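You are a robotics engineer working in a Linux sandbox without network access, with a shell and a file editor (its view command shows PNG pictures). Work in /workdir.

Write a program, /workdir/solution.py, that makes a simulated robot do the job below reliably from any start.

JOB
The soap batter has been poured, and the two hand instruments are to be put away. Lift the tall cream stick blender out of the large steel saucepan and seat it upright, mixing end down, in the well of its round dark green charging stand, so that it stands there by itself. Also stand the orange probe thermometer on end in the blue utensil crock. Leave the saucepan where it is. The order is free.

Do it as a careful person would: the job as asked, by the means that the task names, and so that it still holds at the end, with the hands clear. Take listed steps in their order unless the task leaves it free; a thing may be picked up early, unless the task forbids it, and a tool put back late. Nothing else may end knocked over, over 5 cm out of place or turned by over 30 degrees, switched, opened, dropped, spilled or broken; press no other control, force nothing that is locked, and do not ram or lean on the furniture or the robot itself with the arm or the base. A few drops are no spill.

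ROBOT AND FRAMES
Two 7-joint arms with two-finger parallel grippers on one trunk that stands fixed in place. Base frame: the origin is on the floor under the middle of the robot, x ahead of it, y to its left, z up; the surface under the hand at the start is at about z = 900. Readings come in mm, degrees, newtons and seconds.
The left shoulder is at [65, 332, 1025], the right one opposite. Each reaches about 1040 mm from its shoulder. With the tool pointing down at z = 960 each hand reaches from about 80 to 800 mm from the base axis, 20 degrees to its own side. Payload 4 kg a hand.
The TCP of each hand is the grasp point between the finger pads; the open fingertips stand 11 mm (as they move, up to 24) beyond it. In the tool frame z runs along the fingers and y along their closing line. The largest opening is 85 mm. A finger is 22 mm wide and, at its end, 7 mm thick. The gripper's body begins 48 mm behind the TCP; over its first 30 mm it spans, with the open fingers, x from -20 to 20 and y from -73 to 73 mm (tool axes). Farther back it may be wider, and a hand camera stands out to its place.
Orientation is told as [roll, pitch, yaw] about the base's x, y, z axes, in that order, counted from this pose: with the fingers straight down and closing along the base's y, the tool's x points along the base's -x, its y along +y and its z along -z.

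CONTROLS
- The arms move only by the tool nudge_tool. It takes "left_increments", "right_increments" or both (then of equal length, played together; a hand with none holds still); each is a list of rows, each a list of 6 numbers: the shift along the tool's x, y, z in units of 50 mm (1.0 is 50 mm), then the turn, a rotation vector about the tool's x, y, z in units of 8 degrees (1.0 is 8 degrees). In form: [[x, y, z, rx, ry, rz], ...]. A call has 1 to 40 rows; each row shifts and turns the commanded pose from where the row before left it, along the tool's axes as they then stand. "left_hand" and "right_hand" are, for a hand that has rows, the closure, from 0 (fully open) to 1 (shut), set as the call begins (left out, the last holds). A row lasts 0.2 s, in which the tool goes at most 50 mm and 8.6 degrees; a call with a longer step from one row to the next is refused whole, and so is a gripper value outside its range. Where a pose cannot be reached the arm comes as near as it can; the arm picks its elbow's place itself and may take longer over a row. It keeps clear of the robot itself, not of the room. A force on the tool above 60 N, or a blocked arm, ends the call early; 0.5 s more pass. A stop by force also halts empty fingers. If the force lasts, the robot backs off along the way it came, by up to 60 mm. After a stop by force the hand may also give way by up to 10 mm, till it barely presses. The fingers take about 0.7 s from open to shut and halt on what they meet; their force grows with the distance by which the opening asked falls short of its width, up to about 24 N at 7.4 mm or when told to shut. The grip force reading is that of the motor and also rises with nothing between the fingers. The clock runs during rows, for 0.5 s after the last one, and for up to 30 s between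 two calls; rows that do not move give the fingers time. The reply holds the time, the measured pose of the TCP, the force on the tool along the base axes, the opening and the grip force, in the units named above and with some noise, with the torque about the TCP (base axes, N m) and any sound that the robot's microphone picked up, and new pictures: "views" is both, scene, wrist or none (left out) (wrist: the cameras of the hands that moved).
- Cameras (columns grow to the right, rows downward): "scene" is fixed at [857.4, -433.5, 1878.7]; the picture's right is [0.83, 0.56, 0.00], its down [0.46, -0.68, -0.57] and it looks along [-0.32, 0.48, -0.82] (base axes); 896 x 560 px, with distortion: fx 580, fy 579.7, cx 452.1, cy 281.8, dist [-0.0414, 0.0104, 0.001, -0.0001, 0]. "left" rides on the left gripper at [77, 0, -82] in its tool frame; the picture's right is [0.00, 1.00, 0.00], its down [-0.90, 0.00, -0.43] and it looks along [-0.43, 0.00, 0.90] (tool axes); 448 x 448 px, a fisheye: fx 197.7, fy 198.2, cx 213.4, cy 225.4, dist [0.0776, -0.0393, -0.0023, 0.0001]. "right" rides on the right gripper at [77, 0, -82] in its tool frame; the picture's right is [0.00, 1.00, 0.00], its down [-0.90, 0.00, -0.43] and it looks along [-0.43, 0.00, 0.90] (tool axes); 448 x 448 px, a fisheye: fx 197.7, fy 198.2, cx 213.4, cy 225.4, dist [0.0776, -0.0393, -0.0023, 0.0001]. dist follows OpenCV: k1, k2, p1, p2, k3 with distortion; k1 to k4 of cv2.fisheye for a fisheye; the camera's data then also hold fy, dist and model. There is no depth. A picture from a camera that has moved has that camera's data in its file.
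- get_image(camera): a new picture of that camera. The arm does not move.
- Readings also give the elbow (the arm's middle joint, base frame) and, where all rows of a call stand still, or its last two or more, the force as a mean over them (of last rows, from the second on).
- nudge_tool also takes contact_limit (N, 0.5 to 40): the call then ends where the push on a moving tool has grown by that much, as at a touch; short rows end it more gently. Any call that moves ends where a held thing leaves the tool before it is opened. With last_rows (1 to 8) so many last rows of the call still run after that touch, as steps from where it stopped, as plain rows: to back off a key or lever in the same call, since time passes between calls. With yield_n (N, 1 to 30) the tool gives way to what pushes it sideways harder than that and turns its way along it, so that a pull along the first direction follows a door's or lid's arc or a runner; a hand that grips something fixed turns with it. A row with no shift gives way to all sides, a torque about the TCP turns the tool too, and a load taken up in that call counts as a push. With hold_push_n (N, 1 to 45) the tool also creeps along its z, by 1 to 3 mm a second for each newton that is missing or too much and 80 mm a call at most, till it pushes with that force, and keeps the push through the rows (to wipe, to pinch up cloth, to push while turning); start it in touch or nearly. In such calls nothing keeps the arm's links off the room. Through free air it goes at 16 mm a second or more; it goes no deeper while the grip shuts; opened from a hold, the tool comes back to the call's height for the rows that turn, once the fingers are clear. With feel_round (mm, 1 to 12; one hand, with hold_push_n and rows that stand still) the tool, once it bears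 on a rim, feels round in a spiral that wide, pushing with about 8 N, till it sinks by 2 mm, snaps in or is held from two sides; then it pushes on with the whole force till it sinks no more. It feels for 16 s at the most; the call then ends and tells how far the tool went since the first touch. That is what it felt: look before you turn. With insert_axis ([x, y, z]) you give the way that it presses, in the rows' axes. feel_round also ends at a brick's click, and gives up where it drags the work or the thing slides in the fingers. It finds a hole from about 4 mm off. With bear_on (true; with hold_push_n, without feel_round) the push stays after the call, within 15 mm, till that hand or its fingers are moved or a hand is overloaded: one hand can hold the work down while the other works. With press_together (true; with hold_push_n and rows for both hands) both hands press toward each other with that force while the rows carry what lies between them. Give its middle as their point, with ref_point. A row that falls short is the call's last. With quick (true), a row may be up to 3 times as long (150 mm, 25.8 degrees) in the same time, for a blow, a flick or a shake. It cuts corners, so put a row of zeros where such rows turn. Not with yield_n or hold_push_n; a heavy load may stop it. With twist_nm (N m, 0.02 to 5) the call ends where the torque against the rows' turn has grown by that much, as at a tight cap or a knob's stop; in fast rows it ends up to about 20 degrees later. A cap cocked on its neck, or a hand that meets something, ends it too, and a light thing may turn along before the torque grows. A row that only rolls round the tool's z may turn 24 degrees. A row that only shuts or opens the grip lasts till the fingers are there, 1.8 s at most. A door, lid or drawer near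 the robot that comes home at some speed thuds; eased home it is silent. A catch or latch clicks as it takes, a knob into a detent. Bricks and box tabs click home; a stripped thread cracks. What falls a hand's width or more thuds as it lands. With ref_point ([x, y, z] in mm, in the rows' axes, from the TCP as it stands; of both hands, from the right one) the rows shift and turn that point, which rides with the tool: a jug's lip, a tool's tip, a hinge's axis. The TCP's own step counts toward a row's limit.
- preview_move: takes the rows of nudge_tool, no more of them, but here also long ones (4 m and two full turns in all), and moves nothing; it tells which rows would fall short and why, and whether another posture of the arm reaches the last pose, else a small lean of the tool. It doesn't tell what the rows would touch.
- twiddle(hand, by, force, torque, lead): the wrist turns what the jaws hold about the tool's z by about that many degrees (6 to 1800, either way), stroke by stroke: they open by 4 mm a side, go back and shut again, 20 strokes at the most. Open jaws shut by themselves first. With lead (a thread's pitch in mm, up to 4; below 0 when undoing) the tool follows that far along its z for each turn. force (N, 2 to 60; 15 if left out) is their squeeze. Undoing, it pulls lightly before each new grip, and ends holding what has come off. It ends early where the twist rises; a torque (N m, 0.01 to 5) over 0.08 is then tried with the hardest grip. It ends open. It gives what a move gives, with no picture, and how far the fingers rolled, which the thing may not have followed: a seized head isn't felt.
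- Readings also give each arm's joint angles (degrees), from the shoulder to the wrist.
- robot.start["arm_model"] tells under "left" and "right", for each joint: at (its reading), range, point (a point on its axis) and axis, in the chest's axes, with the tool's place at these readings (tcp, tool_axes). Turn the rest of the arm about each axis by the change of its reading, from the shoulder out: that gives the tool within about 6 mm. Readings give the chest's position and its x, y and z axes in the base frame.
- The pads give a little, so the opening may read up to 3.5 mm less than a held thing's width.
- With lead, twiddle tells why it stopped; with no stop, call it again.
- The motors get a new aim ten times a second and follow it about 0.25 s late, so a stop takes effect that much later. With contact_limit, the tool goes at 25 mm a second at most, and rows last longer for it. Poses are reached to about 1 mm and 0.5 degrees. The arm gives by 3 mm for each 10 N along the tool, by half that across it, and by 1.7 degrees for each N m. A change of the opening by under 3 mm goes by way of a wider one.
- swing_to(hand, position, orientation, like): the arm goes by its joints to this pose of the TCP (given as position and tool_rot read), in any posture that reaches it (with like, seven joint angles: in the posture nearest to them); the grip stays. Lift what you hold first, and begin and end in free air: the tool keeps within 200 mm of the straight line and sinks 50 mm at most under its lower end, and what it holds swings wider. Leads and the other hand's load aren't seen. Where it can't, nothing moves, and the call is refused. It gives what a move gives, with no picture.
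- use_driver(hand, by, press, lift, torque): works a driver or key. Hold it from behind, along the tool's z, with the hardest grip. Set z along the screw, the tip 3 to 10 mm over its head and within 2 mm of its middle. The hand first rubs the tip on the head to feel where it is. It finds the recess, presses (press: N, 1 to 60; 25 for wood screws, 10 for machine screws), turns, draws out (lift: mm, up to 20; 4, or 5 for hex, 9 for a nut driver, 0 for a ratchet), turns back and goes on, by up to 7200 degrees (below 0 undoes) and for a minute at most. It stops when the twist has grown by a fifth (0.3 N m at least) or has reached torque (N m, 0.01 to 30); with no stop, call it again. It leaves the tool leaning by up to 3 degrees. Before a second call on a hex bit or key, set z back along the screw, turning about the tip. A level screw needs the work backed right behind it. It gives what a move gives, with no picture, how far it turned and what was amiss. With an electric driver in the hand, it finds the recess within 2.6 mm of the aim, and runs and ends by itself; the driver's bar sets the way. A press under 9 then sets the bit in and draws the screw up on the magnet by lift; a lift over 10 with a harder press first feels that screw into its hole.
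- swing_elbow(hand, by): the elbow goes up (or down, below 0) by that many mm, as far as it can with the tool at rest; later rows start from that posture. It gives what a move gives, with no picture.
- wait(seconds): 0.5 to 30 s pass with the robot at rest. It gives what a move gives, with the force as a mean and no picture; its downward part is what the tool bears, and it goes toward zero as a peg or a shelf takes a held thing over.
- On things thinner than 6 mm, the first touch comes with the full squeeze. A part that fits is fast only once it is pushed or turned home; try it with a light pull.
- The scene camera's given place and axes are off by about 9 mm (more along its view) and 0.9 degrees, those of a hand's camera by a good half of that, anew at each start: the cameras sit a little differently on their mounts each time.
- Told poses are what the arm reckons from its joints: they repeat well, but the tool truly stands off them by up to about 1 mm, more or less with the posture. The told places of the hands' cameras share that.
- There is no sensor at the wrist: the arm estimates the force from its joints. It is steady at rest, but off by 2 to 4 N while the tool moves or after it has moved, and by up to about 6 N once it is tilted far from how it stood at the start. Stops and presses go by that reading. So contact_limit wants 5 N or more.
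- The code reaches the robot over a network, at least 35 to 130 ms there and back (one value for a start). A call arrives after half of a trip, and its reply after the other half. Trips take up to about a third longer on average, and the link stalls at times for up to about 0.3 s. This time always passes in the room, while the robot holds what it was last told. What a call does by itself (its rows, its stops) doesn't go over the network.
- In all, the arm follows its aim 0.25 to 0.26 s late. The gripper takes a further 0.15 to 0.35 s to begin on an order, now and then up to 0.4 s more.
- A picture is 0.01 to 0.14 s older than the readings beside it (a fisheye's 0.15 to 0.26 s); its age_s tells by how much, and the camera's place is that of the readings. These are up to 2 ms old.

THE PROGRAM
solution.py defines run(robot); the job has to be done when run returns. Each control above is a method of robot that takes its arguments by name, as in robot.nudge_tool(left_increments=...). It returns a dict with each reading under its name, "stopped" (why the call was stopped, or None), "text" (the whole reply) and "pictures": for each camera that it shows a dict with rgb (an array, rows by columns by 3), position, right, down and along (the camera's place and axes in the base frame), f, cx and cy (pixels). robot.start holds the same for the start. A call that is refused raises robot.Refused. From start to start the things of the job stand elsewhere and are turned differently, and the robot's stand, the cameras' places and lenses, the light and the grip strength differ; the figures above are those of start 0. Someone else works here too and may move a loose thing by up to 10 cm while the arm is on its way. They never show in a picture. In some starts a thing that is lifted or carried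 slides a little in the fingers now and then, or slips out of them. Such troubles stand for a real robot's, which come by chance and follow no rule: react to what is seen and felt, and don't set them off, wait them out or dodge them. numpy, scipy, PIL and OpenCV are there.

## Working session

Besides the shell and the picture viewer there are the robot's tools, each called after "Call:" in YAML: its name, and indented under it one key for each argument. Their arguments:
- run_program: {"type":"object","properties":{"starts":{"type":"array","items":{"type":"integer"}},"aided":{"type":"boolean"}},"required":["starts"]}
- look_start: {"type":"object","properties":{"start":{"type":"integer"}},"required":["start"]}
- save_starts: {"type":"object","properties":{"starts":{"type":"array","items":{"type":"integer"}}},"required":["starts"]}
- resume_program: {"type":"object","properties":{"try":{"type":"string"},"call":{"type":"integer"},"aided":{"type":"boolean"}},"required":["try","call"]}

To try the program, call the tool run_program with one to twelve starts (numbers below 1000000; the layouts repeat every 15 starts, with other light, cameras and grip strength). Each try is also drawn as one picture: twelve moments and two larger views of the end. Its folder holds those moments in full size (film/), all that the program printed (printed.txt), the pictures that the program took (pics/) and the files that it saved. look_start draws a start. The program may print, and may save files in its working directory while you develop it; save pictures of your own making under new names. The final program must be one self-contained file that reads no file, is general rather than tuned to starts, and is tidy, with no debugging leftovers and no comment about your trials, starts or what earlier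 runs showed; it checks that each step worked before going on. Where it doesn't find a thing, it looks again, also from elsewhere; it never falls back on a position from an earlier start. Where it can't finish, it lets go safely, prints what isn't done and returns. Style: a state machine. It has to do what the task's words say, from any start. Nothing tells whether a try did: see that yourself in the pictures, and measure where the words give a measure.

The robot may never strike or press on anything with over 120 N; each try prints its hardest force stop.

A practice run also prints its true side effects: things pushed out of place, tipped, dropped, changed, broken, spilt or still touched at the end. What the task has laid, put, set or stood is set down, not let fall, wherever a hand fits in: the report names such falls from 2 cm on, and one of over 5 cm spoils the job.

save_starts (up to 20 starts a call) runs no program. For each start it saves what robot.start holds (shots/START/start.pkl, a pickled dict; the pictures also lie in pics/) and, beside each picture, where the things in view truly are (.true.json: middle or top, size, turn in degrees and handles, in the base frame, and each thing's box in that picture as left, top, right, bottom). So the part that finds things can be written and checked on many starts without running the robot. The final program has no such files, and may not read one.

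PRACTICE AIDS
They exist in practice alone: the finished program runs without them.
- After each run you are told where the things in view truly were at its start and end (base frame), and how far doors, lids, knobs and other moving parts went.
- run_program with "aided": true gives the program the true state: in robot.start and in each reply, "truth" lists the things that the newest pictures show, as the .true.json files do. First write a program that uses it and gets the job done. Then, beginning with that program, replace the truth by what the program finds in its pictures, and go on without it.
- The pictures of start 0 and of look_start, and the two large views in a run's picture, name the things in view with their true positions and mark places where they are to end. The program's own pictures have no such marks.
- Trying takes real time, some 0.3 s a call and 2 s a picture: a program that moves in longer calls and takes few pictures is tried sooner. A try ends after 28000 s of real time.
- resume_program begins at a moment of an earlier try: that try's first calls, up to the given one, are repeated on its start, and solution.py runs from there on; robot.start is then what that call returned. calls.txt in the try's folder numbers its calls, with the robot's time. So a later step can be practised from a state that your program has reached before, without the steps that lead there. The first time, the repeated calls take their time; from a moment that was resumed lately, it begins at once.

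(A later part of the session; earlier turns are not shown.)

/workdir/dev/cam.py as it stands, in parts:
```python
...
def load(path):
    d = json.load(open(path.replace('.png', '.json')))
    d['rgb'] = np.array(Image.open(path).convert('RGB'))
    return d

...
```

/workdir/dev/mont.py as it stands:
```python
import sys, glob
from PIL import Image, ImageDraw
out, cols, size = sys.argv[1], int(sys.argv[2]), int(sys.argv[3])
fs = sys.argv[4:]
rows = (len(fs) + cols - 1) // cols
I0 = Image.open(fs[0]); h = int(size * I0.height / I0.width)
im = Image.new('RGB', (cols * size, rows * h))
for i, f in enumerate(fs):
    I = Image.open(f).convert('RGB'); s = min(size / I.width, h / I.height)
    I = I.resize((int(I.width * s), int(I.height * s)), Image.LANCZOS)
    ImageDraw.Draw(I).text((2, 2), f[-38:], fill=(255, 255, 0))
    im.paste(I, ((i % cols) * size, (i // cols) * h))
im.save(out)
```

```bash
cd /workdir; ls runs/006_start5 runs/006_start5/pics; cat runs/006_start5/calls.txt | cut -c1-200 | head -60; cat runs/006_start5/printed.txt | cut -c1-220; python3 -c "
import json
for t in json.load(open('shots/5/pics/000_scene.true.json'))['things']: print(t)
"
```

```text
runs/006_start5:
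calls.txt
film
film.png
log.pkl
pics
printed.txt
solution.py

runs/006_start5/pics:
000_left.json
000_left.png
000_right.json
000_right.png
000_scene.json
000_scene.png
005_left.json
005_left.png
011_right.json
011_right.png
012_scene.json
012_scene.png
016_right.json
016_right.png
021_right.json
021_right.png
030_right.json
030_right.png
031_left.json
031_left.png
032_scene.json
032_scene.png
035_right.json
035_right.png
039_right.json
039_right.png
042_right.json
042_right.png
046_right.json
046_right.png
047_scene.json
047_scene.png
055_right.json
055_right.png
059_left.json
059_left.png
062_left.json
062_left.png
066_left.json
066_left.png
069_left.json
069_left.png
073_left.json
073_left.png
074_scene.json
074_scene.png
079_left.json
079_left.png
080_right.json
080_right.png
081_scene.json
081_scene.png
085_left.json
085_left.png
086_right.json
086_right.png
091_left.json
091_left.png
092_right.json
092_right.png
093_scene.json
093_scene.png
1 5.3 s swing_to
2 9.2 s swing_to
3 10.2 s wait
4 10.3 s get_image
5 13.7 s nudge_tool
6 17.1 s swing_to
7 18.2 s wait
8 18.2 s get_image
9 18.3 s get_image
10 19.7 s nudge_tool
11 21.2 s nudge_tool
12 22.3 s wait
13 22.3 s get_image
14 24.5 s nudge_tool
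15 26.1 s nudge_tool
16 27.1 s wait
17 27.2 s get_image
18 28.8 s nudge_tool
19 31.5 s swing_to
20 33.5 s swing_to
21 35.5 s swing_to
22 37.5 s nudge_tool
23 38.6 s wait
24 38.7 s get_image
25 38.7 s get_image
26 38.8 s get_image
27 41.7 s nudge_tool
28 42.8 s wait
29 42.9 s get_image
30 45.4 s nudge_tool
31 46.4 s wait
32 46.5 s get_image
33 48.4 s nudge_tool
34 49.5 s wait
35 49.5 s get_image
36 52.1 s nudge_tool
37 53.1 s wait
38 53.2 s get_image
39 53.3 s get_image
40 55.5 s nudge_tool
41 59.2 s swing_to
42 62.4 s swing_to
43 65.6 s swing_to
44 66.7 s wait
45 66.8 s get_image
46 70.9 s swing_to
47 72.0 s wait
48 72.0 s get_image
49 73.8 s nudge_tool
50 74.8 s wait
51 74.9 s get_image
52 76.7 s nudge_tool
53 77.7 s wait
54 77.8 s get_image
55 80.2 s nudge_tool
56 81.2 s wait
57 81.3 s get_image
58 83.8 s nudge_tool
59 84.9 s wait
60 85.0 s get_image
LEAN [7]
   route left 0 2 0
park [-28.1 -12.7  10.5  96.2 -20.2  33.8  24.9]
park t=10 TH [713.0, -316.0, 909.0] -112.0 0 BL [825.0, 265.0, 1085.0] 0 open 85.1 inhand [-354.5 -199.7  341.9]
   route right 0 1 0
hover right [-20.6  43.9  -1.1  54.9 -29.7  81.6  92.5] [-20.3  43.6  -0.4  55.4 -30.1  81.2  92.7]
th_hover t=18 TH [713.0, -316.0, 909.0] -112.0 0 BL [825.0, 265.0, 1085.0] 0 open 54.3 inhand [ 19.1   0.7 130.5]
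th_at t=22 TH [713.0, -316.0, 909.0] -112.0 0 BL [825.0, 265.0, 1085.0] 0 open 54.3 inhand [61.5 -0.1 57.6]
stopped None [-0.5 -0.4  0.6] [ 0.8 -0.1  0.3]
grip 31.9 38.5 [-1.5 -0.9 -0.6]
lift None
th_lift t=27 TH [713.0, -316.0, 948.0] -112.0 0 BL [825.0, 265.0, 1085.0] 0 open 31.9 inhand [61.5  0.4 57.4]
   route right 60 3 60
over [ 62.4  32.    0.9  41.9  35.3  66.2 135.3] [ 61.9  31.6   0.   43.   36.1  65.4 135. ]
th_over t=39 TH [546.0, 221.0, 1199.0] 17.0 83 BL [825.0, 265.0, 1085.0] 0 open 31.9 inhand [61.3  0.3 56.9]
th_in t=43 TH [548.0, 220.0, 1025.0] 17.0 83 BL [825.0, 265.0, 1085.0] 0 open 31.9 inhand [61.1  0.2 57. ]
set stopped in row 10 (right hand): the force on the tool changed by as much as was asked; the commanded pose now lies on the row's line, as far along as the tool got [-0.5 -0.3  3.4] [ 0.5 -1.5  2.5]
th_set t=46 TH [547.0, 220.0, 1016.0] 18.0 83 BL [825.0, 265.0, 1085.0] 0 open 31.9 inhand [61.2  0.7 56.8]
th_free t=50 TH [548.0, 220.0, 1015.0] 18.0 83 BL [825.0, 265.0, 1085.0] 0 open 53.9 inhand [61.5  0.4 58.2]
th_done t=53 TH [548.0, 220.0, 1015.0] 18.0 83 BL [825.0, 265.0, 1085.0] 0 open 53.9 inhand [109.6   0.1 172.8]
   route right 0 3 0
watch [-27.1  36.3  -2.3 113.7  85.  -88.8 -29.6] [-25.5  36.3  -0.  113.7  84.6 -90.3 -29.8] [ 581.7 -236.5 1107.4] 90.0
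watch t=67 TH [548.0, 220.0, 1015.0] 18.0 83 BL [825.0, 265.0, 1085.0] 0 open 84.7 inhand [-109.4 -258.2  372.6]
   route left 0 1 0
bl_far t=72 TH [548.0, 220.0, 1015.0] 18.0 83 BL [825.0, 265.0, 1085.0] 0 open 85.1 inhand [-179.6   -0.6  176.9]
bl_hover t=75 TH [548.0, 220.0, 1015.0] 18.0 83 BL [825.0, 265.0, 1085.0] 0 open 85.1 inhand [-109.4    0.4   91.8]
at [  5.3  27.9   1.   97.    1.4 -31.1  -1.3]
bl_at t=78 TH [548.0, 220.0, 1015.0] 18.0 83 BL [825.0, 265.0, 1085.0] 0 open 85.1 inhand [-110.3    0.3   11.4]
bl_grip t=81 TH [548.0, 220.0, 1015.0] 18.0 83 BL [825.0, 264.0, 1086.0] 0 open 43.1 inhand [-109.3    1.9   11.4]
grip 43.1 38.5 [0.3 1.7 0. ]
lift None
bl_lift t=85 TH [548.0, 220.0, 1015.0] 18.0 83 BL [826.0, 264.0, 1245.0] 0 open 43.1 inhand [-109.6    1.8   11.1]
weight [ 0.6 -0.4 -7.6]
routes 14 True
carry None [ 26.   20.   -4.   96.6   0.2 -22.3   1. ]
bl_over t=92 TH [548.0, 220.0, 1015.0] 18.0 83 BL [699.0, -34.0, 1148.0] 0 open 43.1 inhand [-109.5    1.7   10.7]
seat stopped in row 23 (left hand): the force on the tool changed by as much as was asked; the commanded pose now lies on the row's line, as far along as the tool got [-0.7 -0.6 -0. ] [-0.5 -1.4  3.5]
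bl_set t=98 TH [548.0, 220.0, 1015.0] 18.0 83 BL [700.0, -34.0, 1092.0] 0 open 43.1 inhand [-110.3    1.4   11.6]
rest [-0.7 -0.6 -0. ] [-0.5 -1.5  2.2] [0.12, -0.03, -0.04]
bl_done t=104 TH [548.0, 220.0, 1015.0] 18.0 83 BL [700.0, -34.0, 1092.0] 0 open 84.7 inhand [-110.7    1.4  120.7]
{'name': 'cordless stick blender', 'centre': [825.0, 265.0, 1085.0], 'size': [64.0, 64.0, 361.0], 'yaw': -90.0, 'tilt': 0, 'foot_top_z': [905.0, 1266.0], 'box': [528, 116, 556, 236]}
{'name': "blender's charging stand", 'centre': [675.0, -107.0, 920.0], 'size': [112.0, 112.0, 40.0], 'yaw': -90.0, 'tilt': 0, 'foot_top_z': [900.0, 940.0], 'box': [457, 327, 511, 376]}
{'name': 'probe thermometer', 'centre': [713.0, -316.0, 909.0], 'size': [213.0, 32.0, 18.0], 'yaw': -112.0, 'tilt': 0, 'foot_top_z': [900.0, 918.0], 'box': [486, 394, 529, 498]}
{'name': 'utensil crock', 'centre': [513.0, 208.0, 980.0], 'size': [125.0, 122.0, 160.0], 'yaw': -107.0, 'tilt': 0, 'foot_top_z': [900.0, 1060.0], 'box': [384, 199, 437, 279]}
{'name': 'saucepan of soap batter', 'centre': [835.0, 335.0, 963.0], 'size': [344.0, 266.0, 126.0], 'yaw': -90.0, 'tilt': 0, 'foot_top_z': [900.0, 1026.0], 'box': [482, 173, 591, 271]}
```

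```bash
cd /workdir; python3 dev/mont.py pics/m.png 3 600 runs/006_start5/pics/011_right.png runs/006_start5/pics/016_right.png runs/006_start5/pics/021_right.png; python3 - <<'E'
from PIL import Image
a=Image.open('runs/006_start5/pics/000_scene.png').crop((400,280,700,540)).resize((900,780),Image.LANCZOS)
b=Image.open('runs/006_start5/pics/032_scene.png').crop((400,280,700,540)).resize((900,780),Image.LANCZOS)
im=Image.new('RGB',(1800,780)); im.paste(a,(0,0)); im.paste(b,(900,0)); im.save('pics/m2.png')
E
```

```text
(no output)
```

View /workdir/pics/m.png

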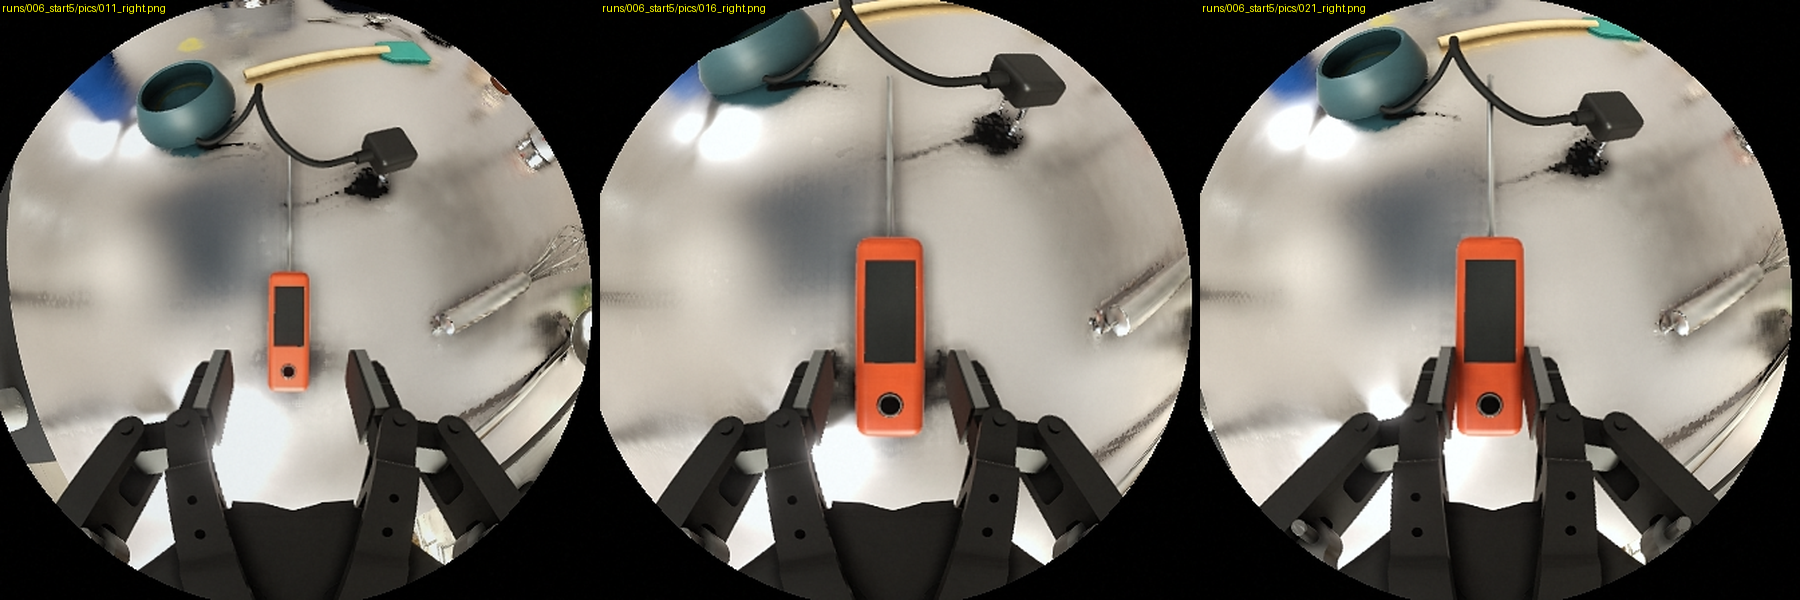

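View /workdir/pics/m2.png

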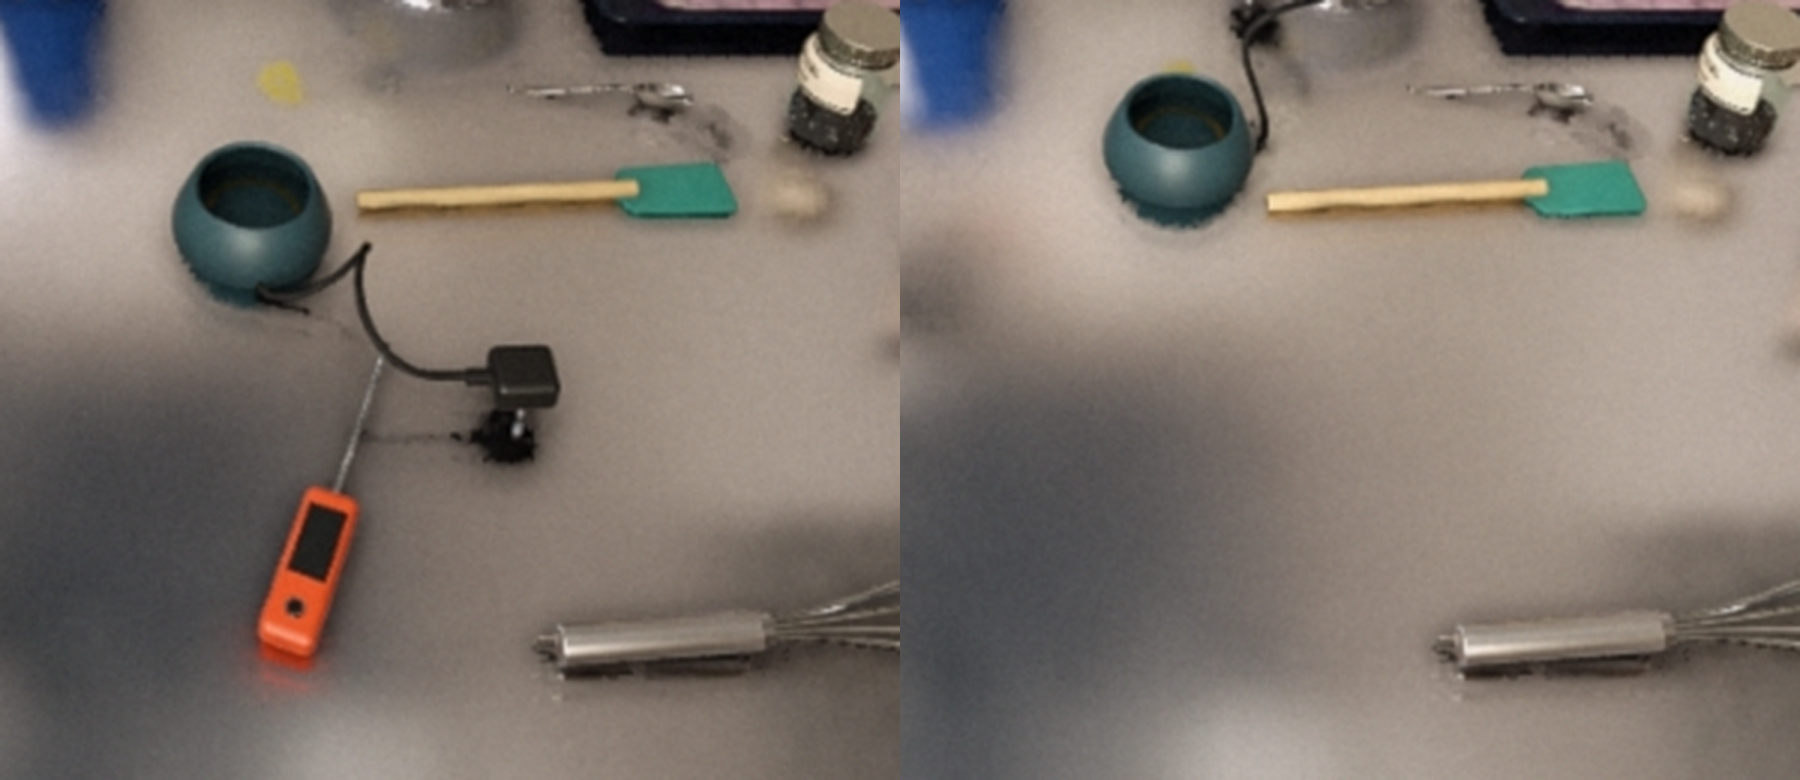

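```bash
cd /workdir; R=runs/006_start5/pics; python3 dev/mont.py pics/m.png 4 448 $R/030_right.png $R/035_right.png $R/046_right.png $R/055_right.png $R/059_left.png $R/062_left.png $R/066_left.png $R/069_left.png $R/079_left.png $R/080_right.png $R/086_right.png $R/091_left.png; cat $R/080_right.json
```

```text
{"position": [539.1, -309.5, 1179.2], "right": [0.8652, -0.5015, 0.0012], "down": [-0.1921, -0.3336, -0.9229], "along": [0.4632, 0.7982, -0.3851], "f": 197.7, "cx": 213.4, "cy": 225.4, "fy": 198.2, "dist": [0.0776, -0.0393, -0.0023, 0.0001], "model": "fisheye", "age_s": 0.188}
```

View /workdir/pics/m.png

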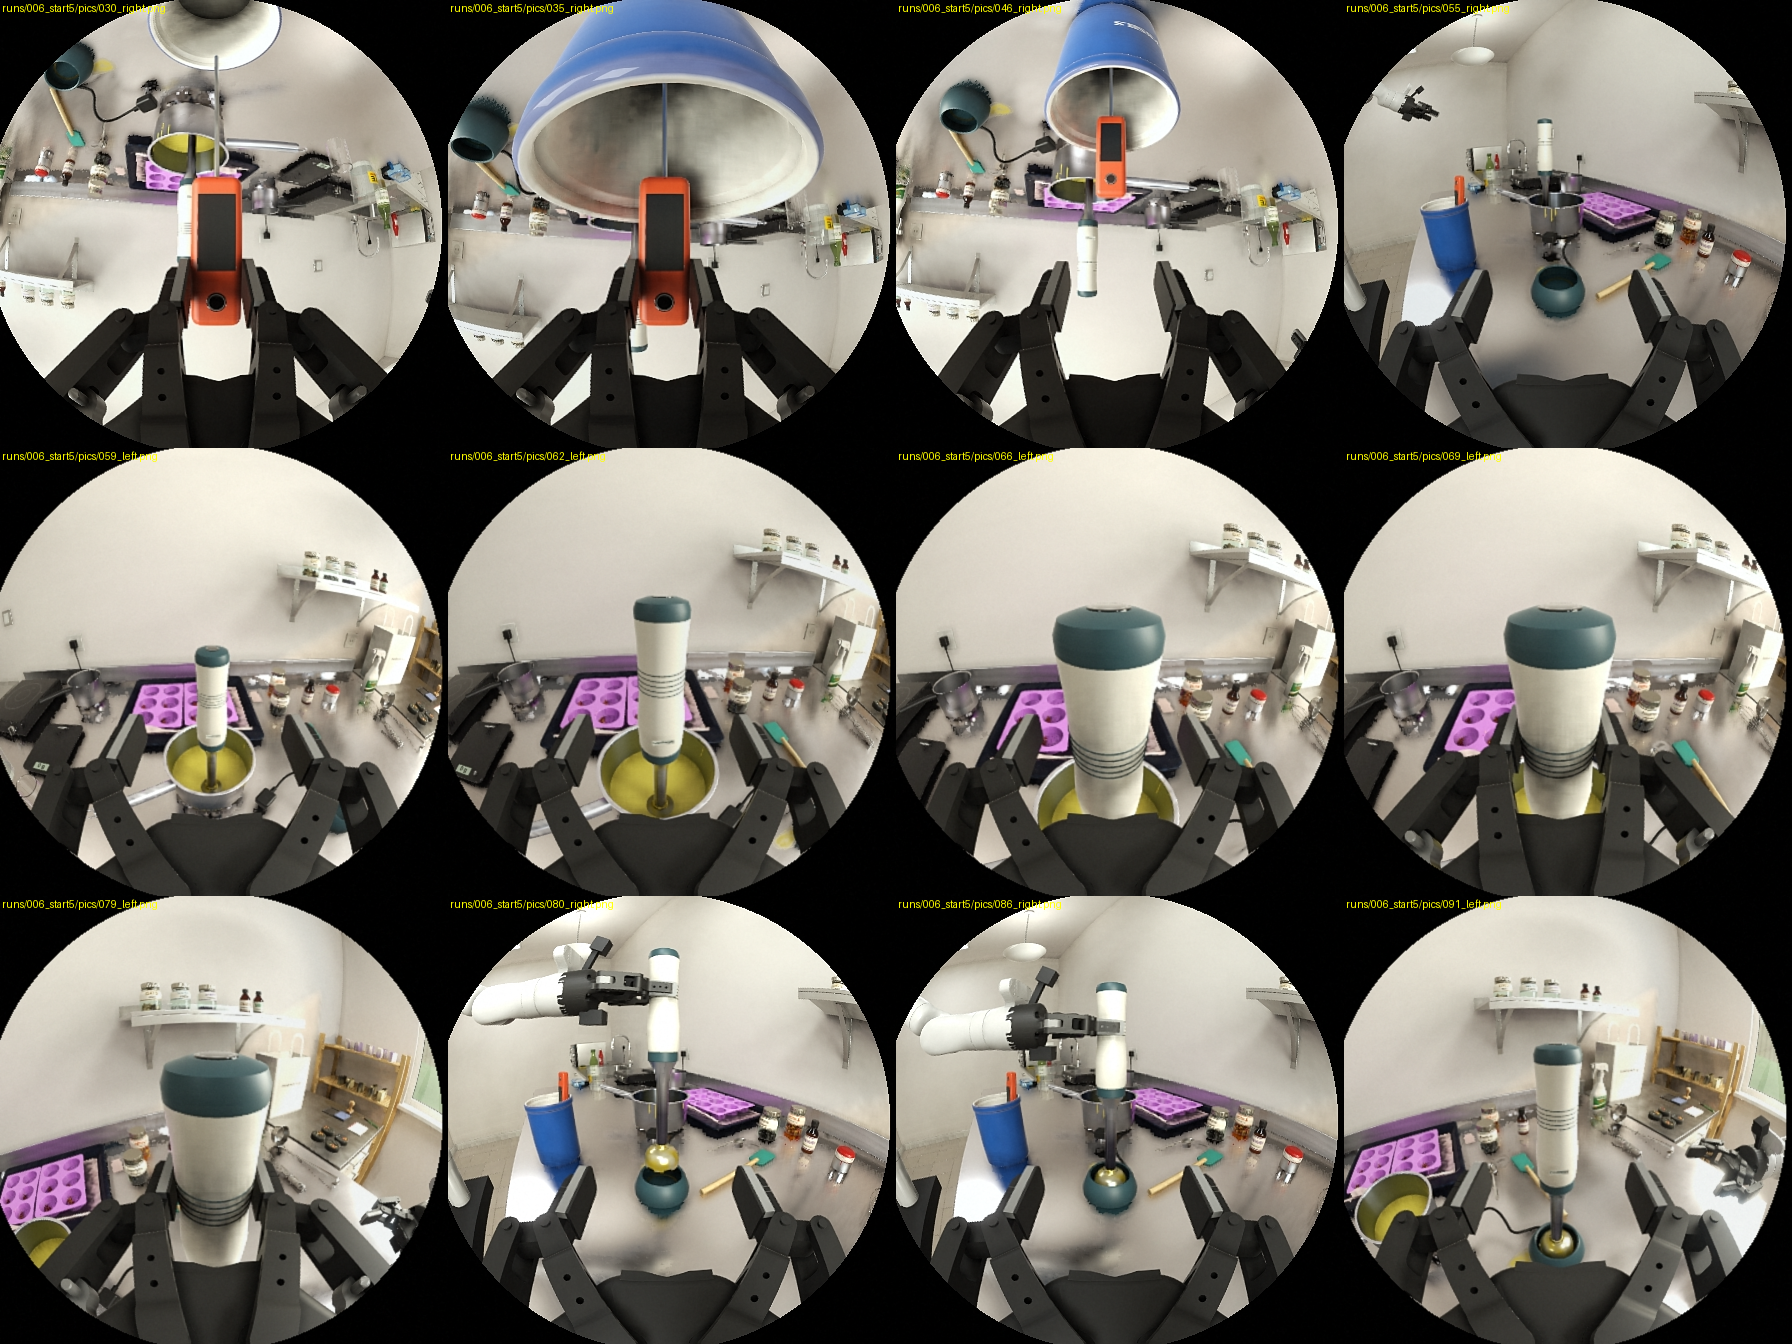

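```bash
cd /workdir; python3 - <<'E'
from PIL import Image
R='runs/006_start5/pics/'
def c(f,box,s): 
    I=Image.open(f).crop(box); return I.resize((int(I.width*s),int(I.height*s)),Image.BICUBIC)
ims=[c(R+'080_right.png',(165,40,265,330),4), c(R+'055_right.png',(60,160,250,330),4), c(R+'011_right.png',(90,30,200,130),5), c(R+'030_right.png',(170,40,270,340),3.8)]
im=Image.new('RGB',(1560,1180))
im.paste(ims[0],(0,0)); im.paste(ims[1],(410,0)); im.paste(ims[2],(410,680)); im.paste(ims[3],(1180,0))
im.save('pics/m.png')
E
```

```text
(no output)
```

View /workdir/pics/m.png

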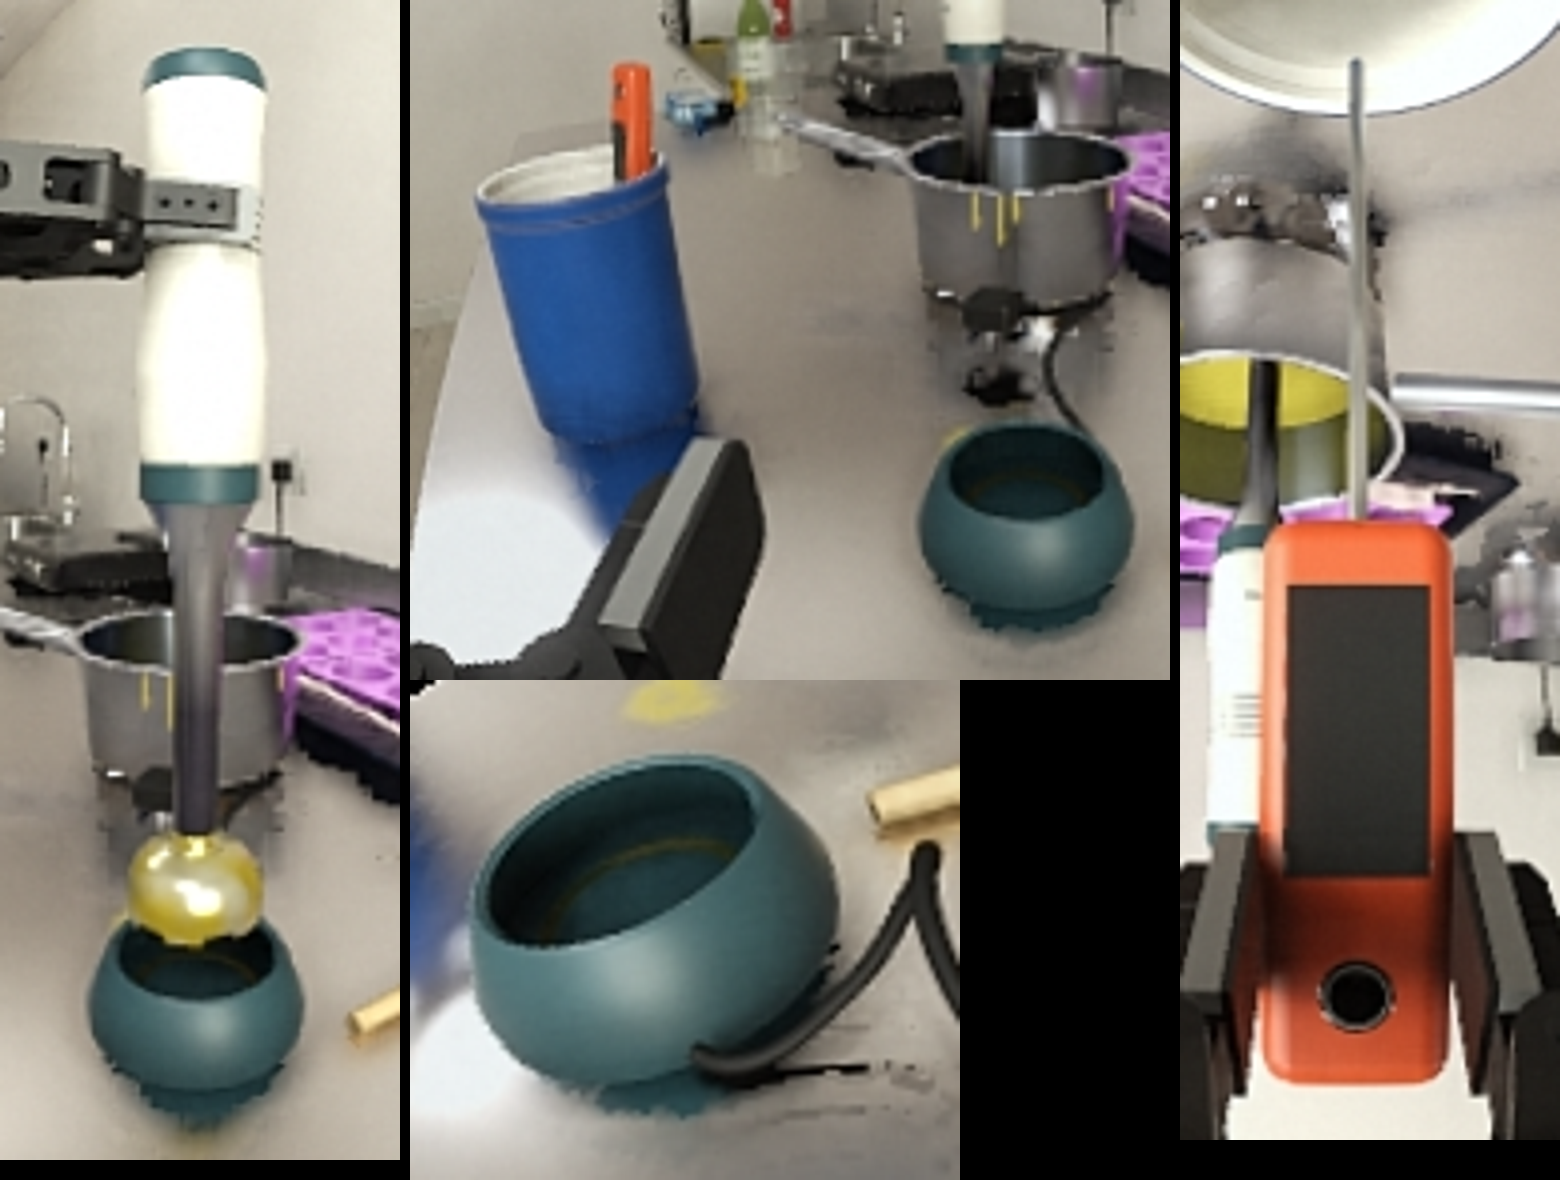

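```bash
cd /workdir; python3 dev/mont.py pics/m.png 5 380 $(for i in $(seq 0 34); do echo shots/$i/pics/000_scene.png; done)
```

```text
(no output)
```

View /workdir/pics/m.png

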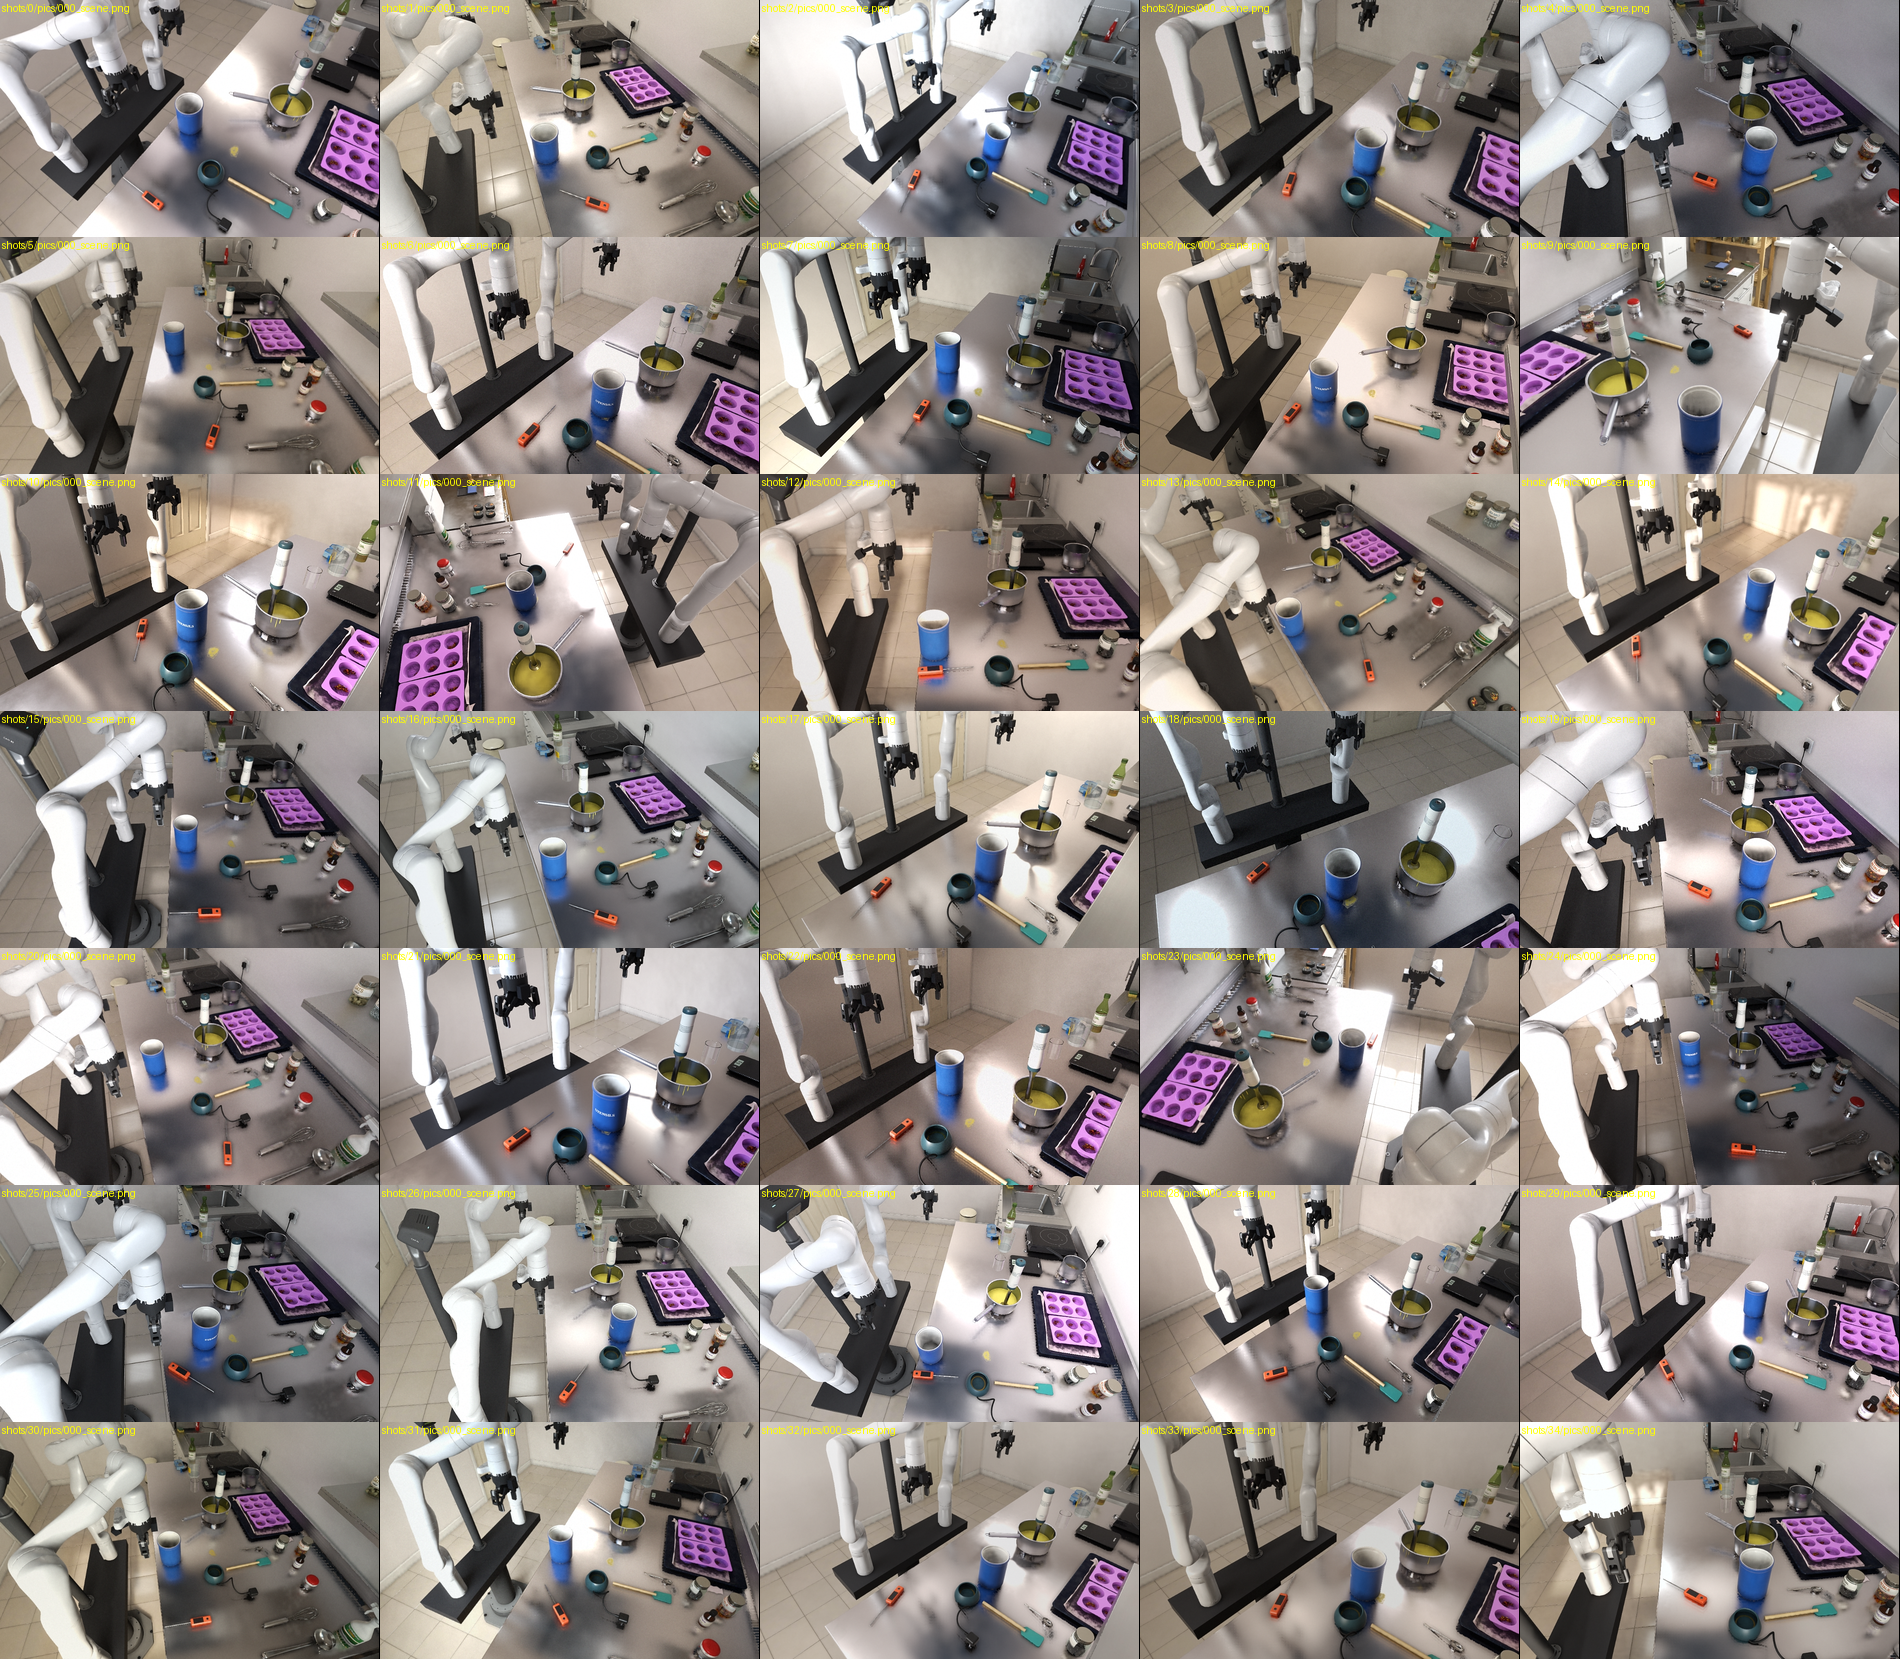

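```bash
cd /workdir/dev; cat > data.py <<'E'
import pickle, json, glob, os, numpy as np
from PIL import Image
KEY = {'cordless stick blender': 'blender', "blender's charging stand": 'stand', 'probe thermometer': 'thermometer', 'utensil crock': 'crock', 'saucepan of soap batter': 'pan'}
def start(s):
    st = pickle.load(open(f'/workdir/shots/{s}/start.pkl', 'rb')); T = {}
    for c in ('scene', 'left', 'right'):
        for t in json.load(open(f'/workdir/shots/{s}/pics/000_{c}.true.json'))['things']: T[KEY.get(t['name'], t['name'])] = t
    return st, T
def run(d):
    log = pickle.load(open(d + '/log.pkl', 'rb')); files = {c: sorted(glob.glob(f'{d}/pics/*_{c}.png')) for c in ('scene', 'left', 'right')}
    out = []; T = {}
    for e in log:
        f = files[e['name']].pop(0)
        e['pic']['rgb'] = np.array(Image.open(f).convert('RGB')); e['file'] = f
        for t in e['truth']: T[KEY.get(t['name'], t['name'])] = t
        e['T'] = dict(T); out.append(e)
    return out
E
python3 - <<'E'
import data, numpy as np
for s in range(35):
    st,T=data.start(s)
    if s<15: print(s, st['chest position'], {k:(t['centre'],t['yaw']) for k,t in T.items() if k!='pan'}, T['stand']['size'],T['crock']['size'])
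E
grep -n -i "cord\|plug" ../runs/006_start5/printed.txt | head; python3 - <<'E'
import sys; sys.path.insert(0,'/workdir/dev')
import data
L=data.run('/workdir/runs/006_start5'); print(set(k for e in L for k in e['T']))
E
```

```text
{"blender's charging stand plug", 'right violet soap mould', 'oily baking paper', 'stand', "blender's run key", 'crock', 'pan', 'whisk', 'round charcoal soap', 'ladle', 'thermometer', "thermometer's on/off key", 'teaspoon', 'spatula with a wooden handle', "blender's charging stand cord", 'blender'}Traceback (most recent call last):
  File "<stdin>", line 4, in <module>
KeyError: 'yaw'
```

```bash
cd /workdir/dev; python3 - <<'E'
import data, numpy as np
for s in range(15):
    st,T=data.start(s)
    S=np.array(T['stand']['centre'])
    print(s, st['chest position'], {k[:4]:(t['centre'],t.get('yaw')) for k,t in T.items() if k in('stand','crock','blender','thermometer','pan')})
    for k,t in T.items():
        if 'cord' in k or 'plug' in k: print('      ',k[-4:],np.array(t['centre'])-S,t['size'],t.get('yaw'),t.get('foot_top_z'))
E
```

```text
0 [0.2, -0.0, 1024.8] {'blen': ([812.0, 372.0, 1085.0], -7.0), 'stan': ([675.0, -57.0, 920.0], -90.0), 'ther': ([486.0, -283.0, 909.0], -2.0), 'croc': ([461.0, 102.0, 980.0], 175.0), 'pan': ([743.0, 391.0, 963.0], -7.0)}
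1 [0.0, 0.1, 1024.8] {'blen': ([800.0, 285.0, 1085.0], -51.0), 'stan': ([775.0, -107.0, 920.0], -90.0), 'ther': ([633.0, -284.0, 909.0], -40.0), 'croc': ([549.0, -7.0, 980.0], -127.0), 'pan': ([764.0, 346.0, 963.0], -51.0)}
2 [-0.1, -0.0, 1024.7] {'blen': ([728.0, 321.0, 1085.0], 21.0), 'stan': ([675.0, -157.0, 920.0], -90.0), 'ther': ([471.0, -434.0, 909.0], 108.0), 'croc': ([694.0, -7.0, 980.0], -172.0), 'pan': ([658.0, 305.0, 963.0], 21.0)}
3 [0.2, -0.1, 1024.8] {'blen': ([693.0, 325.0, 1085.0], -74.0), 'stan': ([675.0, -107.0, 920.0], -90.0), 'ther': ([423.0, -175.0, 909.0], -65.0), 'croc': ([640.0, 39.0, 980.0], -73.0), 'pan': ([684.0, 396.0, 963.0], -74.0)}
4 [0.1, -0.1, 1024.7] {'blen': ([773.0, 337.0, 1085.0], -76.0), 'stan': ([675.0, -57.0, 920.0], -90.0), 'ther': ([470.0, 125.0, 909.0], -40.0), 'croc': ([743.0, 103.0, 980.0], 151.0), 'pan': ([766.0, 408.0, 963.0], -76.0)}
5 [-0.1, 0.0, 1024.9] {'blen': ([825.0, 265.0, 1085.0], -90.0), 'stan': ([675.0, -107.0, 920.0], -90.0), 'ther': ([713.0, -316.0, 909.0], -112.0), 'croc': ([513.0, 208.0, 980.0], -107.0), 'pan': ([835.0, 335.0, 963.0], -90.0)}
6 [-0.1, -0.2, 1025.0] {'blen': ([707.0, 360.0, 1085.0], -19.0), 'stan': ([625.0, -107.0, 920.0], -90.0), 'ther': ([483.0, -160.0, 909.0], -85.0), 'croc': ([633.0, 72.0, 980.0], 22.0), 'pan': ([644.0, 393.0, 963.0], -19.0)}
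7 [-0.0, 0.0, 1024.8] {'blen': ([825.0, 215.0, 1085.0], -90.0), 'stan': ([675.0, -157.0, 920.0], -90.0), 'ther': ([544.0, -264.0, 909.0], 93.0), 'croc': ([506.0, 101.0, 980.0], 166.0), 'pan': ([835.0, 286.0, 963.0], -90.0)}
8 [-0.1, -0.3, 1024.9] {'blen': ([848.0, 286.0, 1085.0], 17.0), 'stan': ([725.0, -157.0, 920.0], -90.0), 'ther': ([463.0, -299.0, 909.0], 81.0), 'croc': ([552.0, -79.0, 980.0], 19.0), 'pan': ([777.0, 275.0, 963.0], 17.0)}
9 [-0.1, -0.1, 1024.9] {'blen': ([798.0, 253.0, 1085.0], -90.0), 'stan': ([725.0, -107.0, 920.0], -90.0), 'ther': ([679.0, -360.0, 909.0], 160.0), 'croc': ([515.0, 279.0, 980.0], -1.0), 'pan': ([809.0, 324.0, 963.0], -90.0)}
10 [0.0, 0.0, 1024.8] {'blen': ([762.0, 359.0, 1085.0], -30.0), 'stan': ([675.0, -57.0, 920.0], -90.0), 'ther': ([476.0, -72.0, 909.0], 136.0), 'croc': ([574.0, 109.0, 980.0], 20.0), 'pan': ([706.0, 403.0, 963.0], -30.0)}
11 [-0.0, -0.1, 1024.8] {'blen': ([753.0, 386.0, 1085.0], 3.0), 'stan': ([675.0, -107.0, 920.0], -90.0), 'ther': ([493.0, -219.0, 909.0], -129.0), 'croc': ([753.0, 41.0, 980.0], -92.0), 'pan': ([682.0, 393.0, 963.0], 3.0)}
12 [-0.1, 0.1, 1024.7] {'blen': ([840.0, 206.0, 1085.0], 23.0), 'stan': ([725.0, -257.0, 920.0], -90.0), 'ther': ([524.0, -253.0, 909.0], -175.0), 'croc': ([478.0, -142.0, 980.0], -169.0), 'pan': ([771.0, 187.0, 963.0], 23.0)}
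13 [0.0, 0.1, 1024.9] {'blen': ([832.0, 241.0, 1085.0], -38.0), 'stan': ([725.0, -157.0, 920.0], -90.0), 'ther': ([684.0, -347.0, 909.0], -116.0), 'croc': ([474.0, -4.0, 980.0], -85.0), 'pan': ([783.0, 293.0, 963.0], -38.0)}
14 [-0.1, -0.0, 1024.7] {'blen': ([825.0, 265.0, 1085.0], -90.0), 'stan': ([675.0, -107.0, 920.0], -90.0), 'ther': ([477.0, -344.0, 909.0], 149.0), 'croc': ([605.0, 248.0, 980.0], 112.0), 'pan': ([835.0, 335.0, 963.0], -90.0)}
```

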